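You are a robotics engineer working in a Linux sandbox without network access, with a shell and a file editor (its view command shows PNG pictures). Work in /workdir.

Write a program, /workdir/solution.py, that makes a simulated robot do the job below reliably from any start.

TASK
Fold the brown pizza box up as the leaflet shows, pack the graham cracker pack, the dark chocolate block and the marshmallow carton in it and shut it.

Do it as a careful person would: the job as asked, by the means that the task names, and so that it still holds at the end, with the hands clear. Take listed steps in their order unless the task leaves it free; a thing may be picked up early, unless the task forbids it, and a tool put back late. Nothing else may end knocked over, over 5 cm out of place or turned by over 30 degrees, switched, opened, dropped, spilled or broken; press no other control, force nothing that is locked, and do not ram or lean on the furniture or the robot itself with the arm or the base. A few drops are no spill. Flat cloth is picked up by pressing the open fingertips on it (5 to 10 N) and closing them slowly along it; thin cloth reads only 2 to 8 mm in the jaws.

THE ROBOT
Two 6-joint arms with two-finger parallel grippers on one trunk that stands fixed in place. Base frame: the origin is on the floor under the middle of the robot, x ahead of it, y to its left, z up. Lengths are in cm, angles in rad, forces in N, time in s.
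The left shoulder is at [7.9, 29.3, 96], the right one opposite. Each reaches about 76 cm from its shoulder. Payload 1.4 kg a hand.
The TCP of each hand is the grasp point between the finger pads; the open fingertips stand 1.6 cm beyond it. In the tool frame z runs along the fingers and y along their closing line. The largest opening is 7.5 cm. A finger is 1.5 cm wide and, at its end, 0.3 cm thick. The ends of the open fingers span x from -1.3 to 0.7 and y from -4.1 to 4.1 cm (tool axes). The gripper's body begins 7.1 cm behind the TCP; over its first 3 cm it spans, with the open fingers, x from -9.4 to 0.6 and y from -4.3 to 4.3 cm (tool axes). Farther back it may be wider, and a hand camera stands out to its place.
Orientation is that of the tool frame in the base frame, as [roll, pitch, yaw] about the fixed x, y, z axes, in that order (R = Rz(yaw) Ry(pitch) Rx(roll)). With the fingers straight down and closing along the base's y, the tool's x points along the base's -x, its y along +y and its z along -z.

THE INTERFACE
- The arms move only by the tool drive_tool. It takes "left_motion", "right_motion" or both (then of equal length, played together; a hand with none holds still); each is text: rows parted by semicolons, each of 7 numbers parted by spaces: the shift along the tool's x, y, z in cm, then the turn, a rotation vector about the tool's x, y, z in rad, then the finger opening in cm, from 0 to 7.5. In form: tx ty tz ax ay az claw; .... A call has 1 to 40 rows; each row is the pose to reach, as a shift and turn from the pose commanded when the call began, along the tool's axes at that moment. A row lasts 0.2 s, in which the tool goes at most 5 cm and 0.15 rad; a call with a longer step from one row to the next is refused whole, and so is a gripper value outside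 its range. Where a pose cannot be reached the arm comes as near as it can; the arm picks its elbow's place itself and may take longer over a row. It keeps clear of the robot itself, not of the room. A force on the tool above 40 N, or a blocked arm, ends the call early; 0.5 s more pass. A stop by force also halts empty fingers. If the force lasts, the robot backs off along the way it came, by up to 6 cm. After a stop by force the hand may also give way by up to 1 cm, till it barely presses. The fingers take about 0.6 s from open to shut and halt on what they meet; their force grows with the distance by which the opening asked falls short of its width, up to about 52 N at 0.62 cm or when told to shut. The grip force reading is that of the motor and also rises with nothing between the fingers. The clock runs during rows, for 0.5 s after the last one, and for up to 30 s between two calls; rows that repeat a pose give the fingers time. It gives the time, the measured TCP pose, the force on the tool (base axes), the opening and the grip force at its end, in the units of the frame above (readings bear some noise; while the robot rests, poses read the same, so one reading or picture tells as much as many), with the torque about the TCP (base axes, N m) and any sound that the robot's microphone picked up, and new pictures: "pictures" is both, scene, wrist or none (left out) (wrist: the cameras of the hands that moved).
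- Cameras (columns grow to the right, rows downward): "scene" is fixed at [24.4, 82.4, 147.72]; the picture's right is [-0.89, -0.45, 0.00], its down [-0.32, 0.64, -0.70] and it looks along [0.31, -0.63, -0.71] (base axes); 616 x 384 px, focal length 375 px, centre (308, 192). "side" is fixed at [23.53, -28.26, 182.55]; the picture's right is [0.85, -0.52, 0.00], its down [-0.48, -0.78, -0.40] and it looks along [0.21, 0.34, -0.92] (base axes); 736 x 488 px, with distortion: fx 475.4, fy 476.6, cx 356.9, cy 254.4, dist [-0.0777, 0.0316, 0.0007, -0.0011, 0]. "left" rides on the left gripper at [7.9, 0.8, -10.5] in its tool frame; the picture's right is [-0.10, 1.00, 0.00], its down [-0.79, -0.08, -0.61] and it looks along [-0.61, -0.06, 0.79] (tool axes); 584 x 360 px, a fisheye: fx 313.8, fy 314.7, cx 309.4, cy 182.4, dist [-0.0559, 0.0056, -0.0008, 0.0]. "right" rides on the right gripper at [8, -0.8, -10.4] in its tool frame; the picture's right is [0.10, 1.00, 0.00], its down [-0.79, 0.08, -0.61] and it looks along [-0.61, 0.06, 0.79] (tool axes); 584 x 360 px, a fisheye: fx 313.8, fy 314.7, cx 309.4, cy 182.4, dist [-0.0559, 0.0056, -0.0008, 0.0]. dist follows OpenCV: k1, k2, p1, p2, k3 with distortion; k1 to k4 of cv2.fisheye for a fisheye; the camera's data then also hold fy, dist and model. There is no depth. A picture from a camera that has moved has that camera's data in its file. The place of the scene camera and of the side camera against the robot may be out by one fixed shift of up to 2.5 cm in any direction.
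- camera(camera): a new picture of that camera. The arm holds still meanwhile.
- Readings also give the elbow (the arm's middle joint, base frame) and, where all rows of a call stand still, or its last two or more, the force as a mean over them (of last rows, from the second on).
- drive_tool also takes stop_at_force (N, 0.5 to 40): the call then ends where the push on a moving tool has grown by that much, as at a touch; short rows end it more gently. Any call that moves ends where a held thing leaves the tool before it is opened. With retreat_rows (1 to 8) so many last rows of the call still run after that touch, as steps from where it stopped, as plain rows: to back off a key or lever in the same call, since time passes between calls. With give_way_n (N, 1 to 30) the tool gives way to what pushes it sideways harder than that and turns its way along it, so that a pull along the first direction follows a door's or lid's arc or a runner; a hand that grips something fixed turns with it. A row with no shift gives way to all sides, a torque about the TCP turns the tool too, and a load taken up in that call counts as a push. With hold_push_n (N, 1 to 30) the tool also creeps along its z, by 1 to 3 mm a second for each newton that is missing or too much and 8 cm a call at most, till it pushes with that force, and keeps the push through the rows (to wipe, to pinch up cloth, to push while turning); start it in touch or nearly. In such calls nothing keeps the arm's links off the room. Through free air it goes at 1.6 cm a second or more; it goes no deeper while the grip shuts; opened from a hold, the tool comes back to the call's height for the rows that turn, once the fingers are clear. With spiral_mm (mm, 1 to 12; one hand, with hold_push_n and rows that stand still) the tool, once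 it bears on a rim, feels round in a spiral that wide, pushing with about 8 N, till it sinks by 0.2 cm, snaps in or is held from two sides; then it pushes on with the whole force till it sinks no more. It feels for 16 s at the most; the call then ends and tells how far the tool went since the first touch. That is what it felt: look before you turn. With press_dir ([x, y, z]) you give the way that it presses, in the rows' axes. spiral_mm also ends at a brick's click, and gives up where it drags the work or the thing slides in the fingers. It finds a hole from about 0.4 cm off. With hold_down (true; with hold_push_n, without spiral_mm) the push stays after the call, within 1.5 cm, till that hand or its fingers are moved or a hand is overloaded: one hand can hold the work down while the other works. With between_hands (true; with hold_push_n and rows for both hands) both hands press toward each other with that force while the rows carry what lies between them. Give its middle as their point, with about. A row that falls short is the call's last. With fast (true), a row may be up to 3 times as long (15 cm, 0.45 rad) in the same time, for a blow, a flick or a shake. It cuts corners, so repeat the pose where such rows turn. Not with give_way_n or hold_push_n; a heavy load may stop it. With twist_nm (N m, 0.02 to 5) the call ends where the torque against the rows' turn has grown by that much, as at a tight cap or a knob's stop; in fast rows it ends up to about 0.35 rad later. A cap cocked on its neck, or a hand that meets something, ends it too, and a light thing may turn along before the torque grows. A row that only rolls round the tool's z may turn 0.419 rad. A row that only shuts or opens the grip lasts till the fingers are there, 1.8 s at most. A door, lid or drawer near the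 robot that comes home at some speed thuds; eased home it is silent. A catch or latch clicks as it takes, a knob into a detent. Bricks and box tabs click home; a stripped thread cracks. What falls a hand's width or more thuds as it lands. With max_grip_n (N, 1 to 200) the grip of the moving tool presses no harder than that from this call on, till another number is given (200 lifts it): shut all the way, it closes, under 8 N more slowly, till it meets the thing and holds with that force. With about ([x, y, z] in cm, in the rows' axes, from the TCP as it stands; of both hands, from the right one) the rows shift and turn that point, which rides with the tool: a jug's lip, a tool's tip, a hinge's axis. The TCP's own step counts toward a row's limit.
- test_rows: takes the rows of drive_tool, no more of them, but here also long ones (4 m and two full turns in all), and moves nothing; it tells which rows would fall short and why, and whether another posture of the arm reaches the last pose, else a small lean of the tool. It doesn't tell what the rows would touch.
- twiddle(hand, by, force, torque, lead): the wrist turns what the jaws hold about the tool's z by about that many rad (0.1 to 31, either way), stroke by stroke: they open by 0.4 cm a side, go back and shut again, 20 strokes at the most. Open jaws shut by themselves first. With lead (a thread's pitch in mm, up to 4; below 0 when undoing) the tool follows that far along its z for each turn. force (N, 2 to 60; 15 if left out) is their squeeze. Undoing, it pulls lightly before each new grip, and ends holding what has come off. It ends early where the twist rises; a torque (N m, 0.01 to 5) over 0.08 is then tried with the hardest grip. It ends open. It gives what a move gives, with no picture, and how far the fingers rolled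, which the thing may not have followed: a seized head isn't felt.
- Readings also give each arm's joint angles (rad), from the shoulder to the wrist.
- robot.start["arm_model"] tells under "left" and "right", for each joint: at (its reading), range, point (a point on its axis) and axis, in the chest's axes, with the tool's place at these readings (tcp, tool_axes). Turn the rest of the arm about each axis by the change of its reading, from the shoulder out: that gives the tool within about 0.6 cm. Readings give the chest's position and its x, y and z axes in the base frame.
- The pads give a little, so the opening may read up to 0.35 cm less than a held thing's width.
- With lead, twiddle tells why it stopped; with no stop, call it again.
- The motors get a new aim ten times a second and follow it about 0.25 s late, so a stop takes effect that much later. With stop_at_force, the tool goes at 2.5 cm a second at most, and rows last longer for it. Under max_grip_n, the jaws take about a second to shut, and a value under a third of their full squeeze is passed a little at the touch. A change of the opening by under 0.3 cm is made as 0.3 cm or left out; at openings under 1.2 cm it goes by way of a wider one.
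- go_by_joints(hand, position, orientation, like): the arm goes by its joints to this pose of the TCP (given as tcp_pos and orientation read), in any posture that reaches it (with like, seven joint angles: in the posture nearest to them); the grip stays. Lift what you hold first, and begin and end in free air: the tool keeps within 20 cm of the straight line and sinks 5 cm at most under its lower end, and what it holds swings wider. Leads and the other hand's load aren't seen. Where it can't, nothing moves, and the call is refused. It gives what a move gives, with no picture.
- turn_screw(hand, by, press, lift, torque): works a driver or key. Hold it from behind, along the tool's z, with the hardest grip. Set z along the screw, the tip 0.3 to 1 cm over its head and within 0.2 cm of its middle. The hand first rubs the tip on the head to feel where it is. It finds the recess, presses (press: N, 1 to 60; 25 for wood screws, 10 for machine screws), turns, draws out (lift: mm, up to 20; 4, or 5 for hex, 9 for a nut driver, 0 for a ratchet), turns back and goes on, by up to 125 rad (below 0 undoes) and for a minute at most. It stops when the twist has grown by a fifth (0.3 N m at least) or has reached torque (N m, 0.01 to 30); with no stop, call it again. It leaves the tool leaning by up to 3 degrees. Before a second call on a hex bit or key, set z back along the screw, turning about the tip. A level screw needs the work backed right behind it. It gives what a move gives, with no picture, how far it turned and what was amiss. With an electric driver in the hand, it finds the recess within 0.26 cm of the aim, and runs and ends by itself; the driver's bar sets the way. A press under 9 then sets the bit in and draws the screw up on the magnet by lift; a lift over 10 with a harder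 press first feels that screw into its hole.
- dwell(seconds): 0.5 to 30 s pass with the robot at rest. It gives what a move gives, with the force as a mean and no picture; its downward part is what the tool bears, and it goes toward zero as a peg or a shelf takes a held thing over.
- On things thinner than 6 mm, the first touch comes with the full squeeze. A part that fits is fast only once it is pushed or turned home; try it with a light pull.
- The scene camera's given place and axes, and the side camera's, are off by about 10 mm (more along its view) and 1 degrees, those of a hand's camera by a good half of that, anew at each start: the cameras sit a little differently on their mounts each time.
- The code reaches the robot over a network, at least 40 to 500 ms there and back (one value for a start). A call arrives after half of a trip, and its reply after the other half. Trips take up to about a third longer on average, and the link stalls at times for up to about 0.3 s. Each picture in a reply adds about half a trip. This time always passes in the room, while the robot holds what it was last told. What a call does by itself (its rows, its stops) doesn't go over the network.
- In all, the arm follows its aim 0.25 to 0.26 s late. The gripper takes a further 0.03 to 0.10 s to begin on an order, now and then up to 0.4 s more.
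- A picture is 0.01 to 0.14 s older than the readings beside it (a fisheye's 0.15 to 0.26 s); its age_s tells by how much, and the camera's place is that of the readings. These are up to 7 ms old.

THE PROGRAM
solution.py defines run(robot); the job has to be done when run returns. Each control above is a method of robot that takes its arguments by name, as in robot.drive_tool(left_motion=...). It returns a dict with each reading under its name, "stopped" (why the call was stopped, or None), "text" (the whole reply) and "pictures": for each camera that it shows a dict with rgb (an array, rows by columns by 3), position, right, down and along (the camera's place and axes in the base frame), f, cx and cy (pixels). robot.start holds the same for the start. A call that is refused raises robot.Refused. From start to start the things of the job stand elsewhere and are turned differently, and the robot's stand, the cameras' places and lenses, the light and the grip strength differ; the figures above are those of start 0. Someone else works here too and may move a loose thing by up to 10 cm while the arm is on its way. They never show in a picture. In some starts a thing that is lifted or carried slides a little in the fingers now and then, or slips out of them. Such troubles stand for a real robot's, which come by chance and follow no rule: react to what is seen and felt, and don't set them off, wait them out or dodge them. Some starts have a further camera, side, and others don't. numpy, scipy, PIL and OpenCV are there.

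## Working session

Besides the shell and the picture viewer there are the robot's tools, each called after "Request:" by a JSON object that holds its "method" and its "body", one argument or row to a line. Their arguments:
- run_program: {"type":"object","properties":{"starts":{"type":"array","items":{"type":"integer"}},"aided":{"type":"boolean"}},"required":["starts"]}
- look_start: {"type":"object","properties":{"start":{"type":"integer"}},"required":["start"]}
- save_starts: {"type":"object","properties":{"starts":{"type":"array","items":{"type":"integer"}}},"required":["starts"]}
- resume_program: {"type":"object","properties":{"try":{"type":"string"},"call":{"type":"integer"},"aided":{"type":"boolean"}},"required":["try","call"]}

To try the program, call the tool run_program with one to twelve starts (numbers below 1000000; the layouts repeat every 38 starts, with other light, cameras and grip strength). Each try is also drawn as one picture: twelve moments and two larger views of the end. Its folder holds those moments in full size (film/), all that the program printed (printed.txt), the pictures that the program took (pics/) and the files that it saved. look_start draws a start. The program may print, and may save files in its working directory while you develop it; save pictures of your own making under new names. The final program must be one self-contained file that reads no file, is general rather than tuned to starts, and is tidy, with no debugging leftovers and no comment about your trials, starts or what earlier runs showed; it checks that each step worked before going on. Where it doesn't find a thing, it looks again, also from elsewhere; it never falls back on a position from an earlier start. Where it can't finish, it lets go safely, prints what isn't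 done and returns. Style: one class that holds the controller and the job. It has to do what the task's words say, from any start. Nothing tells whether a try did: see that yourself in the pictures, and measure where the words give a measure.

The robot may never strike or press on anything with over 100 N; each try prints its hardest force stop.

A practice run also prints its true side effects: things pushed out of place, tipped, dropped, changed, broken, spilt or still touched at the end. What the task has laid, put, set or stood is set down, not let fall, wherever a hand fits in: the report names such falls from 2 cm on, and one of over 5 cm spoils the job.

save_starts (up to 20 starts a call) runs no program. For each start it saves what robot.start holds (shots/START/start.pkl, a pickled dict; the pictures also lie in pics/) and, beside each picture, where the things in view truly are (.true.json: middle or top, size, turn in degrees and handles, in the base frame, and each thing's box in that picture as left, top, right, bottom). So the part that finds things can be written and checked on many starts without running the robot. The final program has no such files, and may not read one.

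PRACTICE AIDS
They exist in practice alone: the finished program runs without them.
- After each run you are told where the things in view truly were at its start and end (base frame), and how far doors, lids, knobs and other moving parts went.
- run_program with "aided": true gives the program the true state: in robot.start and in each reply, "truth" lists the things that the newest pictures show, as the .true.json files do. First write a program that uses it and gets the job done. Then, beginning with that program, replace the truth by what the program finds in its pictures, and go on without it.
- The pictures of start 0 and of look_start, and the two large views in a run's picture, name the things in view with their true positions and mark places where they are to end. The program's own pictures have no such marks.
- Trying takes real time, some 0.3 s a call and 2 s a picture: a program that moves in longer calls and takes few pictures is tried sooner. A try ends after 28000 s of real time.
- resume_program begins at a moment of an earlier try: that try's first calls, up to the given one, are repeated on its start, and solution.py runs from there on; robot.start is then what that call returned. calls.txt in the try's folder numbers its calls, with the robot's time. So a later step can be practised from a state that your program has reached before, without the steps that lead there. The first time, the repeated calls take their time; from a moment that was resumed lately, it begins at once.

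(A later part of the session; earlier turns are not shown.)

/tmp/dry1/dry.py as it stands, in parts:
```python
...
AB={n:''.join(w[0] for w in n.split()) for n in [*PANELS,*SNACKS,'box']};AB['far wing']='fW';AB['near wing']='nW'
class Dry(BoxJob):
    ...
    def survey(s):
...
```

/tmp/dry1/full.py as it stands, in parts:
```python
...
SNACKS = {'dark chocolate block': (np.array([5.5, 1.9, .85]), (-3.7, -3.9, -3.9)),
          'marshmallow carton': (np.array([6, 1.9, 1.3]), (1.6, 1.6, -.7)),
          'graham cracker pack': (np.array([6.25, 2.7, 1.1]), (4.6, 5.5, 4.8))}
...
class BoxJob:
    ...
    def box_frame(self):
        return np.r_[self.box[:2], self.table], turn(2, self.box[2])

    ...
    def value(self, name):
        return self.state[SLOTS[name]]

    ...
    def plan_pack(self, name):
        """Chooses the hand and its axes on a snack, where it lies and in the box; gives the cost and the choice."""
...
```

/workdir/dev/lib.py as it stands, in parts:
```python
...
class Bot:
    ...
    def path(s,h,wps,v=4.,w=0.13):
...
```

```bash
cd /workdir; cat src/k_job*; cat dev/aid.py; cat dev/dry.py; cat dev/ed.py; cat dev/last.sh; cat dev/rp.py
```

```text
    # ------------------------------------------------------------ making room

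    def course(self, thing, goal, shares):
        """Rotations and shifts, in the box's frame, that take a thing these shares of its way to a goal."""
        start, (origin, Rb) = self.value(thing), self.box_frame()
        middle, way = (np.r_[start[:2], self.table] - origin) @ Rb, np.r_[(goal - start)[:2], 0] @ Rb
        spins = turn(2, np.multiply(shares, goal[2] - start[2]))
        return spins, middle - spins @ middle + np.outer(shares, way)

    def way_is_clear(self, thing, goal):
        """Tells if a thing can slide to a goal, and lie there on the table, without coming near anything else."""
        (R, t), (plate, local, _), (origin, Rb) = self.plates(thing), RIMS[thing], self.box_frame()
        spins, shifts = self.course(thing, goal, np.linspace(0, 1, 8))
        weight = (6 * Y if thing == 'box' else self.snack_pose(thing)[0])
        points = np.r_[[weight], ((apply(R[plate], local) + t[plate])[::2] - origin) @ Rb]
        points = (points @ np.swapaxes(spins, 1, 2) + shifts[:, None]) @ Rb.T + origin
        blocks = {**self.things, **({} if thing == 'box' else self.panel_blocks(self.folds))}
        gaps = [distance_to_block(points, block).min(1) for name, block in blocks.items() if name != thing and name not in self.packed]
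        return outside(self.top, points[-1, 0]) < -4 and all(gap.min() > min(gap[0] - .1, 2) for gap in gaps)

    def handles(self, thing):
        return [side for side in LIFT_HOLDS if thing == 'box' and self.folds[side] > 50]

    def plan_slide(self, thing, goal):
        """Chooses how to slide a thing: the box by a raised side if it has one, else under pressing fingertips."""
        walls = self.handles(thing)
        if walls:
            wall, place, pitch, finger = grid(range(len(walls)), (0, -4, 4), range(-40, 41, 10), (1, -1))
            out = np.array([PANELS[side][1] for side in walls])[wall.astype(int)]
            tips, gap = 8.75 * out + np.outer(place, Y) + 3 * Z, 3.5
            R, cost = straddling(out.T, 0, 2, pitch, finger), (pitch / 45) ** 2 + (place / 8) ** 2
        else:
            skew, pitch = grid(range(0, 360, 10), range(-20, 61, 5))
            spot, gap = CARD * Z if thing == 'box' else self.snack_pose(thing)[0] + PLATES[thing][1] * Z, 1.5
            tips, R, cost = np.tile(spot, (len(skew), 1)), straddling(Y, skew, 0, pitch, 1), (pitch / 40) ** 2
        (spin,), (shift,) = self.course(thing, goal, [1])
        ends = tips @ spin.T + shift if walls else tips + SLIP * shift
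        path = np.stack([tips + 7 * Z, tips, ends, ends + 7 * Z], 1)
        states = [self.folds] * 2 + [dict.fromkeys(PANELS, 0.) if thing == 'box' else self.folds] * 2
        options = []
        for hand in HANDS:
            numbers, costs, _ = self.postures(hand, path, np.stack([R, R, spin @ R, spin @ R], 1), gap, cost, states, [thing, *walls], -8 * Z, best=1, stepwise=True)
            options += [(cost, hand, tips[i], R[i], gap, walls and walls[int(wall[i])]) for i, cost in zip(numbers, costs)]
        return self.cheapest(options)

    def slide(self, thing, goal, hand, tip, R, gap, wall):
        spins, shifts = self.course(thing, goal, np.linspace(0, 1, 7))
        if wall:
            angle = self.folds[wall]
            self.take_wall(hand, wall, tip, R, 0)
            self.move(hand, apply(spins, tip) + shifts + .1 * Z, spins @ R, 0, speed=1.5)
            self.assume(thing, goal, (1, 1, .05))
            self.assume(wall, angle, 3)
            return self.leave_wall(hand, tip, R)
        tip, press = tip + lowest(R, gap) * Z, 12 if thing == 'box' else 6
        tips = tip + SLIP * shifts
        self.park(OTHER[hand])
        self.hover(hand, tip + 7 * Z, R, gap, thing=thing)
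        self.move(hand, [tip + Z, tip, tip], R, gap, np.outer([0, 0, -press], Z), speed=1.5)
        self.move(hand, tips, R, gap, press * (.4 * unit(tips[-1] - tips[0]) - Z), speed=1.2)
        self.move(hand, [tips[-1], tips[-1] + 7 * Z], R, gap, speed=1.5)
        self.assume(thing, goal, (1, 1, .05))

    def better_place(self, thing, planner, ideal, cost):
        """A place at which a plan is easier, near the ideal one and the present one, and how to slide the thing there."""
        start, scale = self.value(thing), np.array([4, 8, .25])
        goals = np.transpose(grid(np.arange(30, 55, 2), np.arange(-40, 29, 3), np.arange(-.6, .91, .15) if self.handles(thing) else start[2]))
        goals = goals[np.argsort(length((goals - ideal) / scale) + .4 * length((goals - start) / scale) + self.chance.random(len(goals)) / 2)]
        best, tried = (min(cost - 3, HOPELESS), None), 0
        for goal in (goal for goal in goals if self.way_is_clear(thing, goal)):
            effort, *slide = self.plan_slide(thing, goal)
            if effort < COLLIDING:
                self.state[SLOTS[thing]] = goal
                best = self.cheapest([best, (planner()[0], (goal, *slide))])
                self.state[SLOTS[thing]] = start
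                tried += 1
            if best[1] and best[0] < EASY - 2 + tried / 3 or tried > (12 if best[0] < COLLIDING - 2 else 150):
                break
        return best[1]

    def arrange(self, thing, planner, ideal):
        """Gives a planner's choice, after sliding the thing to a better place if need be."""
        cost, *choice = planner()
        for slides in range(5):
            way = cost > EASY + 3 * slides and self.better_place(thing, planner, ideal, cost)
            if not way:
                break
            self.attempt(self.slide, thing, *way)
            self.tried.clear()
            if thing == 'box':
                self.observe([{side: self.folds[side] for side in self.handles(thing)}])
            else:
                self.seek(thing, self.overview())
            cost, *choice = planner()
        if cost >= HOPELESS:
            raise RuntimeError(f'the hands cannot get at the {thing}')
        return choice

    # ------------------------------------------------------------ the job

    def attempt(self, action, *arguments):
        try:
            action(*arguments)
        except RuntimeError as trouble:
            print(f'Starting this step afresh, as {trouble}.')
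            self.release()

    def fold(self, *steps):
        """Takes steps till the last one is seen to have worked, each time the first whose crease is not bent enough.

        A step is: its crease, the least angle, the angles that it usually leaves, its planner and action, and a good place for the box.
        """
        tries = np.zeros(len(steps))
        while True:
            wanting = [self.folds[name] < least * (1 - .025 * count) for (name, least, *_), count in zip(steps, tries)]
            if not wanting[-1]:
                return
            number = max((k + 1 for k in range(len(steps)) if not wanting[k]), default=0)
            name, _, hoped, planner, action, ideal = steps[number]
            tries[number] += 1
            if tries[number] == 1:
                self.tried.clear()
            if tries[number] > 5:
                raise RuntimeError(f'the {name} does not stay folded')
            choice = self.arrange('box', lambda: planner(name), ideal)
            before = {crease: self.folds[crease] for crease in hoped}
            self.attempt(action, name, *choice)
            self.observe([hoped, before, {crease: (hoped[crease] + before[crease]) / 2 for crease in hoped}])

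    def chores(self):
        """What the job consists of, in the order of the leaflet."""
        middle, sides = (41, 8, 0), list(LIFT_HOLDS)

        def start(name):
            return name, 7, {name: 15}, self.plan_start, self.start_flap, middle

        def ear(name):
            return f'folding the {name}', self.fold, (name, 70, {name: 88, PANELS[name][0]: 88}, self.plan_ear, self.fold_ear, middle)

        def twist(name, least, angle, ideal):
            return f'folding the {name}', self.fold, (name, least, {name: angle, 'back wall': 30, 'lid': 9}, self.plan_twist, self.twist, ideal)

        return [('finding the things', self.survey),
                *((f'raising the {side}', self.fold, start(side), (side, 50, {side: 70}, self.plan_raise, self.raise_flap, middle)) for side in sides),
                *((f'creasing the {side}', self.fold, (side, 83, {side: 88}, self.plan_crease, self.crease, middle)) for side in sides),
                ('loosening the inner wall', self.fold, start('inner wall')),
                ear('near front ear'), ear('far front ear'),
                ('locking the front wall', self.fold, start('inner wall'),
                 ('front wall', 30, dict(zip(FRONT, (52, 22, 33))), self.plan_front, self.roll_front, middle),
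                 ('inner wall', 88, dict(zip(FRONT, (90, 80, 98))), self.plan_front, self.lock_front, middle)),
                ear('near back ear'), ear('far back ear'),
                ('raising the back wall', self.fold, start('lid flap'), ('back wall', 22, dict(zip(LID, (37, 9, 2))), self.plan_lid, self.raise_lid, middle)),
                twist('near wing', 83, 90, (44, 8, .1)), twist('far wing', 83, 90, (45, 7, .6)), twist('lid flap', 50, 66, (44, 8, .2)),
                ('setting the box to be packed', self.arrange, 'box', lambda: self.plan_shut('lid'), (43, 7, .1)),
                *((f'packing the {name}', self.pack_snack, name) for name in SNACKS),
                ('shutting the lid', self.fold, ('lid', 86, dict(zip(LID, (89, 92, 87))), self.plan_shut, self.shut_lid, (43, 7, .1)))]

    def work(self):
        chores = self.chores()
        try:
            for what, action, *arguments in chores:
                if what not in self.finished:
                    action(*arguments)
                    self.finished.add(what)
        except RuntimeError as trouble:
            print(f'Giving up, as {trouble}. Not done: {", ".join(what for what, *_ in chores if what not in self.finished)}.')
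            self.release()
        for hand in self.parked:
            with suppress(RuntimeError):
                self.park(hand)


def run(robot):
    BoxJob(robot).work()
import sys,os,pickle,re,time,traceback,importlib
for k in('OMP_NUM_THREADS','OPENBLAS_NUM_THREADS'): os.environ[k]='1'
from full import *
np.set_printoptions(precision=1,suppress=True,linewidth=200)
TN={n:'brown pizza box '+n.replace('near','left').replace('far','right').replace('wing','lid wing') for n in PANELS}
AB={n:''.join(w[0] for w in n.split()) for n in [*PANELS,*SNACKS,'box','leaflet']};AB['far wing']='fW';AB['near wing']='nW'
class Aid(BoxJob):
    """the job, logged against the truth; can go on from a saved moment"""
    KEEP=('robot','saved','log','mv','until')
    def __init__(s,robot,run=None,n0=0,until=None):
        s.log=open('log.txt','w',buffering=1);s.mv=open('moves.txt','w',buffering=1);s.saved={};s.until=until;s.robot=robot
        if run:
            s.__dict__.update(pickle.load(open('/workdir/runs/%s/state%d.pkl'%(run,n0),'rb')))
            s.cameras={h:{**c,'table':np.zeros(c['shape'],bool)} for h,c in s.cameras.items()}
        else:
            s.nc=0;s.T={};s.TT={};s.take(robot.start);BoxJob.__init__(s,robot)
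        s.t0=time.time()
    def say(s,*a): print('#%d'%s.nc,*a,file=s.log);print('#%d'%s.nc,*a,file=s.mv)
    def take(s,r):
        for t in (r.get('truth') or []): s.T[t['name']]=t;s.TT[t['name']]=s.nc
    def call(s,control,**a):
        try: r=BoxJob.call(s,control,**a)
        finally: s.nc+=1
        for ln in r['text'].split('\n'):
            if not re.match(r'(time_s|(left|right)_(tcp|ori|wrist|moment|finger|gripper|joint|elbow)|chest|(left|right) joints allow|truth|taken|stops so far|(left|right)_mean)',ln) and ln.strip(): s.say('  >>',ln[:200])
        s.take(r);return r
    def save(s):
        d={k:v for k,v in s.__dict__.items() if k not in s.KEEP}
        d['cameras']={h:{**{k:v for k,v in c.items() if np.ndim(v) <2 or k=='pose'},'shape':c['table'].shape} if 0 else {**{k:v for k,v in c.items() if not(isinstance(v,np.ndarray) and v.size>100)},'shape':c['table'].shape} for h,c in s.cameras.items()}
        d['readings']={k:v for k,v in s.readings.items() if k not in('pictures','truth')}
        pickle.dump(d,open('state%d.pkl'%s.nc,'wb'))
    def true(s):
        t=s.T.get('brown pizza box')
        if not t: return ''
        return '%.1f %.1f y%.0f t%.0f '%(*t['centre'][:2],t['yaw'],t['tilt'])+' '.join(f"{AB[n]}={s.T[TN[n]]['now']:.0f}" for n in PANELS if TN[n] in s.T and abs(s.T[TN[n]]['now'])>.5)
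    def errs(s):
        t=s.T.get('brown pizza box')
        if not t: return 'est %s '%s.box+' '.join('%s=%.0f'%(AB[n],a) for n,a in s.folds.items() if a)
        o='e[%.1f %.1f %.1f]'%(*(s.box[:2]-t['centre'][:2]),np.degrees(s.box[2])-t['yaw'])
        o+=''.join(' %s%+.0f'%(AB[n],s.folds[n]-s.T[TN[n]]['now']) for n in PANELS if TN[n] in s.T and abs(s.folds[n]-s.T[TN[n]]['now'])>3)
        for n in SNACKS:
            if n in s.found and n in s.T:
                e=s.value(n)[:2]-s.T[n]['centre'][:2]-(s.box[:2]-t['centre'][:2]);a=(np.degrees(s.value(n)[2])-s.T[n]['yaw']+90)%180-90
                if length(e)>.8 or abs(a)>5: o+=' %s%s%.0f'%(AB[n],e,a)
        return o
    def drive(s,h,q,*a,**k):
        try: BoxJob.drive(s,h,q,*a,**k)
        finally:
            f=sys._getframe(1)
            while f.f_code.co_name in('move','press'): f=f.f_back
            at=sys._getframe(1).f_locals.get('at',TIP);at=np.reshape(at,(-1,3))[-1];want=sys._getframe(1).f_locals.get('tips')
            if f.f_code.co_name!='travel': print('#%d'%s.nc,h[0],f.f_code.co_name,'' if want is None else np.reshape(want,(-1,3))[-1],'at',s.tip(h,at)[0],'F',*np.round(s.readings[h+'_wrist_force']).astype(int),'g%.1f'%s.readings[h+'_finger_gap'],'|',s.true(),file=s.mv)
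    def picture(s,c):
        p=BoxJob.picture(s,c);p['nc']=s.nc;print(s.nc,c,*p.get('joints',[]),file=open('taken.txt','a'));return p
    def hover(s,h,*a,**k):
        b=s.box
        try: BoxJob.hover(s,h,*a,**k)
        finally: print('#%d'%s.nc,h[0],'glance',s.lastfit,(s.box-b)*[1,1,57],s.errs(),file=s.mv)
    def fit(s,p,t,*a):
        s.lastfit=BoxJob.fit(s,p,t,*a);s.__dict__.setdefault('fits',[]).append(int(s.lastfit));return s.lastfit
    def observe(s,*a):
        s.fits=[]
        try: BoxJob.observe(s,*a)
        finally: s.say('  seen',s.errs(),s.fits if len(s.fits)>12 or min(s.fits,default=0)<0 else '','|',s.true());s.save()
    def survey(s):
        s.fits=[]
        try: BoxJob.survey(s)
        finally: s.say('survey',s.errs(),'z%.2f'%s.table,s.fits[20:28],s.fits[44:],'|',s.true());s.save()
    def locate(s,n):
        s.fits=[]
        try: BoxJob.locate(s,n);s.say('  located',AB[n],n in s.packed,s.snack_pose(n)[0],s.errs(),s.fits,'tilt',s.T.get(n,{}).get('tilt'))
        finally: s.save()
    def arrange(s,t,planner,ideal):
        def p():
            r=planner();s.cost=r[0];return r
        return BoxJob.arrange(s,t,p,ideal)
    def attempt(s,action,*a):
        if s.until and s.until in action.__name__+' '+a[0]: raise KeyboardInterrupt
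        s.say('%s %s'%(action.__name__,AB[a[0]]),*([a[1],a[2]] if action.__name__=='slide' else ['c%.0f'%getattr(s,'cost',0),a[1][0]]),'t=%.0f/%.0f'%(s.readings['time_s'],time.time()-s.t0))
        def run(*a):
            try: action(*a)
            except RuntimeError as e: s.say('  TROUBLE',e,[f.name+':%d'%f.lineno for f in traceback.extract_tb(e.__traceback__)[1:4]],'|',s.true());raise
        BoxJob.attempt(s,run,*a)
    def go(s):
        try: s.work()
        except KeyboardInterrupt: pass
        except Exception: s.say(traceback.format_exc()[-900:])
        s.say('END t=%.0f/%.0f'%(s.readings['time_s'],time.time()-s.t0),len(s.finished),'|',s.true())
import sys,os;sys.path.insert(0,'/workdir/dev')
from full import *
import pickle,time
from cam import truth,start
np.set_printoptions(precision=1,suppress=True,linewidth=200)
AB={n:''.join(w[0] for w in n.split()) for n in [*PANELS,*SNACKS,'box']};AB['far wing']='fW';AB['near wing']='nW'
class Dry(BoxJob):
    def __init__(s,n):
        class F: start=start(n)
        BoxJob.__init__(s,F);s.n=n;s.out=[];s.worst=9
    def survey(s):
        T=truth(s.n);pics=list(s.cameras.values());s.find_table(pics);s.choose_parking()
        s.find('box',pics);off=s.box[:2]-T['brown pizza box']['centre'][:2];s.top=s.top-off
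        assert s.find('leaflet',pics);v=s.value('leaflet')-np.r_[off,0];s.state[:]=0;s.assume('leaflet',v);s.assume('table',74)
        for n in('box',*SNACKS):
            t=T.get({'box':'brown pizza box'}.get(n,n))
            if t: s.assume(n,[*t['centre'][:2],np.radians(t['yaw'])])
            else: s.assume(n,[35,-30,0]);s.out+=['?'+AB[n]]
        s.found={'leaflet',*SNACKS};s.park(*HANDS);s.out+=['@%.0f,%.0f,%.1f'%tuple(s.box)]
    def call(s,*a,**k): pass
    def take_bearing(s,h): s.aim[h]=chain(h,s.joints(h))[:2]
    def leading(s,h,q,l): return q
    def press(s,h,pivot,R,order,gap,finger,*a,**k): s.move(h,pivot,np.array(R),gap,at=pad(gap,-finger));s.readings[h+'_finger_gap']=gap-.2
    def drive(s,h,q,gaps,speed,**k):
        if len(q)>1 and np.abs(np.diff(q,axis=0)).max()>1.5: s.out+=['JUMP']
        s.readings[h+'_joint angles']=np.insert(q[-1],2,0);s.take_bearing(h);s.gap[h]=s.readings[h+'_finger_gap']=np.ravel(gaps)[-1]
        o=OTHER[h];a=s.apart(s.balls(h,q,s.gap[h]),s.balls(o,s.joints(o),s.gap[o])).min()
        if a<-1.5: s.out+=['HIT%.1f:%s'%(a,sys._getframe(2).f_code.co_name)]
    def hover(s,h,tip,R,gap,at=TIP,thing=0): s.travel(h,s.joints_for(h,np.array(tip,float),R,at),gap)
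    def overview(s): s.park(*HANDS)
    def observe(s,g=({},)):
        for n,a in g[0].items(): s.assume(n,a)
        s.overview()
    def seek(s,n,p): s.found.add(n)
    def check_grip(s,*a): pass
    def seat_tabs(s,*a): return True
    def locate(s,n):
        if n not in s.found:
            o,R=s.box_frame();s.assume(n,[*(o+R[:,1]*SNACKS[n][1][2])[:2],s.box[2]]);s.found.add(n);s.packed.add(n)
    def slide(s,t,g,*a):
        s.out+=['[%s%s>%.0f,%.0f,%.1f]'%('' if t=='box' else AB[t],'' if t=='box' else '%.0f,%.0f'%tuple(s.value(t)[:2]),*g)];BoxJob.slide(s,t,g,*a)
    def arrange(s,t,planner,ideal):
        r=BoxJob.arrange(s,t,planner,ideal);s.cost=planner()[0];return r
    def attempt(s,action,*a):
        if action.__name__!='slide' and s.cost>7: s.out+=['%s:%s=%.0f'%(action.__name__[:5],AB[a[0]],s.cost)]
        try: action(*a)
        except RuntimeError as e:
            import traceback
            s.out+=['!%s:%s %s %s'%(action.__name__,AB[a[0]],e,[f.lineno for f in traceback.extract_tb(e.__traceback__)[1:3]])]
            for h in HANDS: s.readings[h+'_joint angles']=np.insert(s.parked[h],2,0);s.take_bearing(h)
            s.busy.clear()
    def release(s): pass
if __name__=='__main__':
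  for n in map(int,sys.argv[1:]):
    t0=time.time();d=Dry(n);d.work();print(n,'%.0fs'%(time.time()-t0),*d.out,flush=True)
def sub(p,*pairs):
    p='/workdir/src/'+p+'.py';s=open(p).read()
    for a,b in zip(pairs[::2],pairs[1::2]):
        assert a in s,(p,a);s=s.replace(a,b)
    open(p,'w').write(s)
def cut(p,a,b,new):
    p='/workdir/src/'+p+'.py';s=open(p).read();i=s.index(a);j=s.index(b,i) if b else len(s);open(p,'w').write(s[:i]+new+s[j:])
# usage: last.sh [run prefix] [file] [from] [to]
d=$(ls -d /workdir/runs/${1}* | tail -1); python3 - $d/${2:-log}.txt ${3:-0} ${4:-99999} <<'P'
import sys,re
prev={}
for ln in open(sys.argv[1]):
    ln=ln.rstrip()
    if 'stops so far' in ln: continue
    if '|' in ln:
        a,b=ln.rsplit('|',1);w=b.split();cur={'box':' '.join(w[:4]),**dict(x.split('=') for x in w[4:])}
        ch=[(v if k=='box' else k+'='+v) for k,v in cur.items() if prev.get(k)!=v]+[k+'=0' for k in prev if k not in cur];prev=cur
        ln=a+'| '+' '.join(ch)
    m=re.match(r'#(\d+)',ln)
    if m and not int(sys.argv[2])<=int(m[1])<=int(sys.argv[3]): continue
    print(re.sub(r'\[ +','[',re.sub(r' +',' ',ln)).replace('-0.0','0').replace('. ',' ').replace('.]',']')[:230])
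P
import sys,glob,json,os;sys.path.insert(0,'/workdir/dev')
from aid import *
from cam import start
def pics(b,run,lo,hi):
    d=sorted(glob.glob('/workdir/runs/%s*'%run))[-1];b.aim={};o=[]
    F=[f for f in sorted(glob.glob(d+'/pics/*.png'),key=lambda f:int(os.path.basename(f).split('_')[0])) if '/000_' not in f]
    L=[l.split() for l in open(d+'/taken.txt')] if os.path.exists(d+'/taken.txt') else [[k+1,f[:-4].split('_')[-1]] for k,f in enumerate(F)]
    for f,l in zip(F[-len(L):],L):
        if lo<=int(l[0])<=hi:
            assert f.endswith(l[1]+'.png')
            p=json.load(open(f[:-3]+'json'));p['rgb']=cv2.imread(f)[...,::-1].copy();p={**b.develop(l[1],p),'nc':int(l[0])}
            if l[2:]: p['joints']=np.array(l[2:],float)
            o.append(p)
    return o
def restore(run,n):
    b=BoxJob.__new__(BoxJob);b.__dict__.update(pickle.load(open(glob.glob('/workdir/runs/%s*/state%d.pkl'%(run,n))[0],'rb')));return b
def draw(b,p,things=('box',),maps=None,size=(584,360),crop=None):
    im=p['rgb'].copy()
    if maps: im=np.where(p[maps][...,None]>0,im,np.where(p[maps][...,None]<0,im*[.5,.5,1.2],im*[.3,.8,.3])).clip(0,255).astype(np.uint8)
    k=1
    if crop:
        u,v=b.project(p,np.r_[b.value(things[0])[:2],b.table]).astype(int);w=int(crop*584/360);im=np.pad(im,((400,400),(400,400),(0,0)))[v+400-crop:v+400+crop,u+400-w:u+400+w];o=np.array([u-w,v-crop])
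    else: o=0
    k=np.array(size)/im.shape[1::-1];im=cv2.resize(im,size,interpolation=cv2.INTER_AREA if k[0]<1 else cv2.INTER_CUBIC)
    for t in things:
        for u in b.project(p,b.silhouette(p,t)[2]): cv2.circle(im,tuple(int(x) for x in (u-o+.5)*k),1,(255,0,0),-1)
    cv2.putText(im,'%s %s'%(p.get('nc',''),p['name']),(3,14),0,.5,(255,255,0),1)
    return im
def sheet(ims,cols=3):
    ims=list(ims);ims+=[ims[0]*0]*(-len(ims)%cols)
    cv2.imwrite('/workdir/view/b.png',np.vstack([np.hstack(ims[i:i+cols]) for i in range(0,len(ims),cols)])[...,::-1])
def events(run):
    """(call, step before, true folds) of each observe"""
    d=sorted(glob.glob('/workdir/runs/%s*'%run))[-1];o=[];step=''
    inv={v:k for k,v in AB.items()}
    for ln in open(d+'/log.txt'):
        w=ln.split()
        if ' t=' in ln and 'END' not in ln: step=w[1]+' '+w[2]
        if len(w)>1 and w[1]=='seen':
            T=dict.fromkeys(PANELS,0.)
            for x in ln.rsplit('|',1)[1].split()[4:]: k,v=x.split('=');T[[n for n in PANELS if AB[n]==k][0]]=float(v)
            o.append((int(w[0][1:]),step,T))
    return o
```

```bash
cd /workdir; cat dev/t51.py; cat dev/build.sh; ls runs | tail -8; ls runs/075_start2; bash dev/last.sh 075_start2 log | cut -c1-200
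```

```text
import sys;sys.path.insert(0,'/workdir/dev')
from rp import *
def ridge(p,k=.22):
    light=np.log(p['smooth'].mean(-1)+6)
    return np.minimum(1,cv2.morphologyEx(light,cv2.MORPH_GRADIENT,np.ones((3,3)))/k)*(cv2.dilate(p['box'],np.ones((3,3)))>0)
def edges(b,P):
    (R,t),(plate,local,_)=b.plates('box'),RIMS['box'];pts=apply(R[plate],local)+t[plate];pts=pts[pts[:,2]>b.table+2]
    return np.array([(sample(p['ridge'],b.project(p,pts))-.4).sum() for p in P])
ims=[]
for run in('075_start0','075_start2','075_start7'):
  for n,step,T in events(run):
    if not step.startswith('fold_ear') or n>500 or 220<n<300 and run=='075_start0': continue
    b=restore(run,n);b.cameras={};P=pics(b,run,n-8,n)[-4:]
    for p in P: p['ridge']=ridge(p)
    for k,v in T.items(): b.assume(k,v)
    name=[k for k in PANELS if AB[k]==step.split()[1]][0];A=np.arange(-30,125,4);C=[];E=[]
    for a in A: b.assume(name,a);C.append(b.coverage(P));E.append(edges(b,P))
    C=np.array(C);E=np.array(E);far=np.abs(A-T[name])>20;S=E.sum(1)
    print(run[-1],n,name,T[name],'area',A[C.argmax()],'%.1f'%(C.max()-C[far].max()),'edge',A[S.argmax()],'%.1f'%(S.max()-S[far].max()),A[E.argmax(0)],E.max(0)-E[far].max(0))
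    if len(ims)<4 and T[name]>50: ims+=[np.uint8(np.dstack([p['ridge']*255]*3)) for p in P[-2:]]
sheet([cv2.resize(i,(520,320)) for i in ims],2)
cd /workdir; cat src/[a-z]_*.py > dev/full.py
074_start3
074_start4
074_start5
074_start6
075_start0
075_start1
075_start2
075_start7
calls.txt
film
film.png
log.txt
moves.txt
pics
printed.txt
solution.py
state109.pkl
state126.pkl
state143.pkl
state172.pkl
state201.pkl
state232.pkl
state249.pkl
state272.pkl
state289.pkl
state312.pkl
state335.pkl
state358.pkl
state385.pkl
state426.pkl
state43.pkl
state448.pkl
state469.pkl
state491.pkl
state509.pkl
state539.pkl
state564.pkl
state581.pkl
state60.pkl
state606.pkl
state623.pkl
state648.pkl
state673.pkl
state90.pkl
taken.txt
#43 survey e[0.7 0.3 0.1] z74.82 [194, 134, 116, 127, 82, 182, 118, 129] [215, 168, 157, 125, 144, 146, 144, 150, 258, 260, 128, 122, 24, 29, 48, 36, 55, 19] | 38.1 19.2 y5 t0
#43 start_flap ns c0 l t=87/84
#60 seen e[0.7 0.3 0] | 38.1 19.1 y5 t0 ns=14
#60 raise_flap ns c14 r t=134/154
#90 seen e[0.7 0.3 0.4] | 38.8 19.3 y5 t0 ns=76
#90 start_flap fs c1 l t=236/271
#109 seen e[0.7 0.2 0.5] | 39.0 19.3 y5 t0 ns=75 fs=12
#109 slide b [38 17 0.2] left t=292/354
#126 seen e[0.7 0.3 0.5] | 37.8 17.0 y8 t0 ns=76
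#126 slide b [36 14 0.2] left t=348/423
#143 seen e[0.5 0.3 -0.1] | 35.9 13.8 y9 t0
#143 raise_flap fs c6 l t=402/481
#172 seen e[0.6 0.3 0.4] | 35.8 13.5 y8 t0 ns=74 fs=84 ffe=-1 fbe=-1
#172 crease ns c0 l t=498/626
#201 seen e[0.5 0.3 0.5] nfe+18 nbe+19 | ns=90 fs=83 nfe=-18 nbe=-19
#201 crease fs c0 l t=574/727
#232 seen e[0.6 0.2 0.2] nfe+18 ffe+10 nbe+19 fbe+10 | 35.7 13.4 y8 t0 fs=87 ffe=-10 fbe=-10
#232 start_flap iw c0 r t=666/823
#249 seen e[0.5 0.4 0.3] nfe+18 ffe+10 nbe+19 fbe+10 | 35.8 13.3 y8 t0 iw=9
#249 fold_ear nfe c3 r t=713/874
#272 seen e[0.6 0.3 0.3] nfe+39 ffe+10 nbe+19 fbe+10 | 35.0 13.5 y9 t0 ns=88 nfe=-19
#272 slide b [40 17 0] left t=776/950
#289 seen e[0.6 0.4 -0.1] nfe+40 ffe+10 nbe+19 fbe+10 | 39.0 16.5 y0 t0 ns=89
#289 fold_ear nfe c2 r t=821/996
#312 seen e[0.5 0.3 0.7] ffe+10 nbe+12 fbe+10 | 38.5 16.3 y-2 t0 ns=88 nfe=-18 nbe=-12
#312 fold_ear nfe c3 r t=877/1066
#335 seen e[0.5 0.4 0.0] ffe+10 nbe+12 fbe+10 | 38.1 16.3 y-1 t0 ns=87 fs=86 nfe=85
#335 fold_ear ffe c2 r t=936/1139
#358 seen e[0.7 0.4 0.5] nbe+12 fbe+7 | 37.2 16.3 y-1 t0 ffe=88 fbe=-7
#358 roll_front fw c1 r t=995/1218
#385 seen e[0.6 0.3 0.6] nbe+12 fbe+7 wt-9 iw+10 | 37.2 16.4 y-1 t0 fw=43 wt=1 iw=11
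#385 lock_front iw c31 r t=1054/1436
#426 seen e[0.4 0.3 -0.4] nfe-4 nbe+12 fbe+7 wt-7 [344, 249, 344, 250, 209, 255, 24, 29, 49, 34, -58, -58, 52, 0] | 37.2 16.4 y0 t0 ns=90 fs=89 nfe=90 ffe=90 fw=90 wt=79 iw=100
#426 fold_ear nbe c4 l t=1191/1672
#438 >> heard: click, click
#448 seen e[0.5 0.4 -0.1] nfe-5 ffe-5 nbe+4 fbe+7 wt-9 | 36.4 15.7 y-1 t0 ns=89 nbe=83 wt=81 iw=98
#448 fold_ear fbe c3 l t=1246/1754
#455 TROUBLE the box is not where it was ['fold_ear:1344', 'hover:57', 'hover:716'] | 36.5 15.7 y-1 t1
#469 seen e[0.6 0.4 0.2] nfe-6 ffe-6 nbe+4 wt-11 | 35.7 14.6 y-3 t0 wt=83 iw=97
#469 fold_ear fbe c3 l t=1292/1824
#491 seen e[0.7 0.3 0.3] nfe-5 ffe-5 nbe+4 wt-13 iw+4 | 35.3 13.8 y-3 t0 fbe=87 wt=84 iw=95
#491 start_flap lf c0 l t=1351/1909
#509 seen e[0.5 0.3 0.3] nfe-5 ffe-6 nbe+4 wt-13 iw+4 | 35.4 14.0 y-3 t0 lf=15
#509 raise_lid bw c4 l t=1395/1968
#539 seen e[0.6 0.4 0.2] nfe-5 ffe-5 wt-13 iw+5 | 35.0 11.4 y-4 t0 nbe=84 fbe=86 bw=34 l=8 fW=1 lf=2
#539 twist nW c1 l t=1480/2122
#564 seen e[0.7 0.4 -0.2] nfe-4 ffe-5 nbe+3 wt-14 iw+5 l-3 nW-4 lf+17 | 35.1 11.0 y-5 t0 bw=33 nW=80 lf=-18 l=0
#564 slide b [40 11 0] left t=1557/2276
#581 seen e[0.7 0.3 0.1] nfe-5 ffe-5 wt-14 iw+5 l-4 nW-3 lf+15 | 39.6 10.1 y-1 t0 bw=32 nW=79
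#581 twist nW c3 l t=1612/2336
#606 seen e[0.6 0.2 -0.1] nfe-5 ffe-5 wt-14 iw+5 lf+11 | 39.7 9.9 y-1 t0 nbe=83 bw=27 l=-1 nW=90
#606 slide b [46 14 0.5] left t=1688/2492
#623 seen e[0.7 0.2 0.3] nfe-5 ffe-5 wt-15 iw+5 lf+8 | 45.1 13.3 y24 t0
#623 twist fW c3 l t=1730/2532
#648 seen e[0.6 0.4 0.4] nfe-5 ffe-6 wt-16 iw+5 | 45.1 11.9 y22 t0 bw=13 l=-14 nW=89 fW=52 lf=-10
#648 twist fW c5 l t=1819/2691
#673 seen e[0.7 0.5 -0.2] nfe-5 ffe-6 wt-16 iw+5 | 44.2 11.6 y23 t0 bw=12 l=-13 fW=91 lf=-9
#677 END t=1916/2865 14 | 
```

```bash
cd /workdir; cat > dev/t52.py <<'E'
import sys;sys.path.insert(0,'/workdir/dev')
from dry import *
for n in range(38):
    d=Dry(n);d.survey()
    o,R=d.box_frame()
    print(n,'box %.0f,%.0f,%.1f'%tuple(d.box),' '.join('%s %.0f,%.0f,%.0f'%(AB[s][0],*d.value(s)[:2],np.degrees(d.value(s)[2])) for s in SNACKS),'L %.0f,%.0f'%tuple(d.value('leaflet')[:2]),'tab x%.0f y%.0f..%.0f'%(d.top[:,0].min(),d.top[:,1].min(),d.top[:,1].max()),'pk',*['%.0f'%min(99,d.plan_pack(s)[0]) for s in SNACKS],flush=True)
E
OMP_NUM_THREADS=1 python3 dev/t52.py
```

```text
0 box 53,23,0.5 d 58,-28,78 m 62,-12,-113 g 44,-21,113 L 83,32 tab x27 y-45..79 pk 99 99 2
1 box 34,9,0.2 d 38,-27,-130 m 52,-23,39 g 26,-24,-106 L 74,-1 tab x17 y-61..79 pk 0 0 0
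2 box 38,19,0.1 d 50,-20,-37 m 48,-10,-175 g 30,-14,-160 L 71,33 tab x16 y-47..79 pk 1 1 1
3 box 51,20,0.2 d 44,-13,1 m 60,-6,179 g 32,-5,108 L 84,22 tab x17 y-48..78 pk 2 5 0
4 box 52,11,0.4 d 55,-20,65 m 68,-28,10 g 43,-15,-99 L 85,12 tab x34 y-52..80 pk 1 2 2
5 box 48,19,-0.2 d 66,-16,9 m 50,-20,-70 g 41,-7,-100 L 89,19 tab x34 y-50..77 pk 99 31 0
6 box 41,13,0.1 d 60,-26,-166 m 63,-3,165 g 42,-28,-85 L 79,24 tab x16 y-51..79 pk 0 3 2
7 box 30,7,0.5 d 38,-36,140 m 49,-14,-168 g 25,-21,174 L 73,12 tab x17 y-62..78 pk 0 1 32
8 box 41,17,-0.1 d 32,-5,-16 m 55,-7,-25 g 37,-22,-169 L 76,18 tab x19 y-42..78 pk 0 1 99
9 box 48,16,0.5 d 56,-15,-68 m 68,-16,46 g 39,-14,-52 L 90,11 tab x20 y-48..79 pk 4 2 0
10 box 45,19,0.5 d 34,-4,-98 m 56,-7,16 g 43,-26,112 L 82,32 tab x16 y-47..80 pk 0 2 3
11 box 31,14,0.1 d 40,-19,-89 m 50,-17,-40 g 32,-19,-74 L 68,29 tab x16 y-52..79 pk 0 4 4
12 box 51,20,0.5 d 46,-12,77 m 67,-13,-132 g 32,-17,109 L 79,18 tab x17 y-47..79 pk 3 99 0
13 box 41,14,-0.2 d 34,-23,-170 m 52,-24,-173 g 34,-40,64 L 80,-5 tab x16 y-63..77 pk 1 30 99
14 box 52,26,0.6 d 54,-6,25 m 41,-16,-163 g 31,1,-96 L 88,15 tab x24 y-44..79 pk 9 4 0
15 box 53,18,0.3 d 70,-15,-95 m 54,-12,-136 g 38,-9,148 L 82,21 tab x29 y-48..79 pk 99 99 0
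16 box 45,21,-0.1 d 43,-13,150 m 54,-14,-93 g 37,-28,131 L 78,23 tab x16 y-51..78 pk 0 99 2
17 box 37,10,-0.3 d 39,-29,-132 m 53,-33,52 g 60,-14,-80 L 83,14 tab x17 y-56..79 pk 0 0 99
18 box 50,12,-0.5 d 46,-25,84 m 64,-14,106 g 34,-27,-74 L 87,8 tab x17 y-51..80 pk 99 99 2
19 box 48,17,0.4 d 43,-18,-101 m 55,-18,49 g 33,-25,113 L 82,15 tab x24 y-50..80 pk 2 2 1
20 box 45,22,-0.1 d 45,-9,124 m 62,-17,24 g 38,-23,115 L 82,21 tab x16 y-51..79 pk 0 99 1
21 box 44,26,0.2 d 28,-8,27 m 50,-6,11 g 46,-21,113 L 74,27 tab x18 y-48..79 pk 0 1 2
22 box 38,26,-0.5 d 63,-6,-90 m 43,-14,104 g 31,-7,-60 L 80,12 tab x17 y-48..79 pk 99 1 0
23 box 40,23,-0.2 d 30,-4,67 m 57,-25,-33 g 42,-12,-128 L 70,24 tab x17 y-56..80 pk 0 99 4
24 box 46,25,0.6 d 64,-0,-40 m 65,-13,-174 g 45,-7,73 L 88,18 tab x19 y-44..79 pk 2 99 1
25 box 41,19,0.5 d 52,-19,-150 m 38,-15,105 g 29,-17,88 L 81,14 tab x18 y-45..79 pk 1 0 0
26 box 46,12,-0.1 d 45,-21,72 m 58,-15,-89 g 33,-23,39 L 80,19 tab x17 y-49..79 pk 1 6 99
27 box 48,2,0.1 d 71,-25,-174 m 61,-21,-103 g 48,-32,151 L 78,6 tab x29 y-59..79 pk 6 3 0
28 box 35,-3,0.2 d 53,-18,-128 m 49,-39,76 g 30,-33,-115 L 69,16 tab x17 y-61..79 pk 0 0 0
29 box 39,10,-0.2 d 41,-26,-94 m 56,-19,156 g 29,-22,36 L 69,16 tab x17 y-61..80 pk 0 0 4
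30 box 41,13,0.4 d 65,-23,163 m 61,-8,-40 g 35,-22,-32 L 79,7 tab x17 y-54..79 pk 1 4 1
31 box 31,20,0.4 d 38,-7,-97 m 47,-10,-93 g 22,-2,-34 L 71,27 tab x17 y-43..80 pk 0 8 3
32 box 31,17,-0.0 d 35,-21,-96 m 49,-14,2 g 24,-27,149 L 66,20 tab x17 y-55..79 pk 1 38 66
33 box 41,27,-0.2 d 40,-4,125 m 65,-17,64 g 38,-24,129 L 81,24 tab x25 y-52..79 pk 0 99 2
34 box 36,21,-0.4 d 37,-14,78 m 54,-18,31 g 26,-5,-73 L 73,25 tab x19 y-51..80 pk 0 99 0
35 box 42,20,-0.0 d 68,-4,-36 m 57,-17,66 g 44,-22,87 L 81,26 tab x19 y-48..79 pk 99 99 5
36 box 49,10,0.4 d 46,-35,-49 m 70,-5,-126 g 39,-21,156 L 91,0 tab x30 y-60..77 pk 1 99 1
37 box 47,2,0.0 d 41,-22,-162 m 41,-37,-142 g 22,-27,-92 L 73,8 tab x17 y-63..79 pk 0 0 4
```

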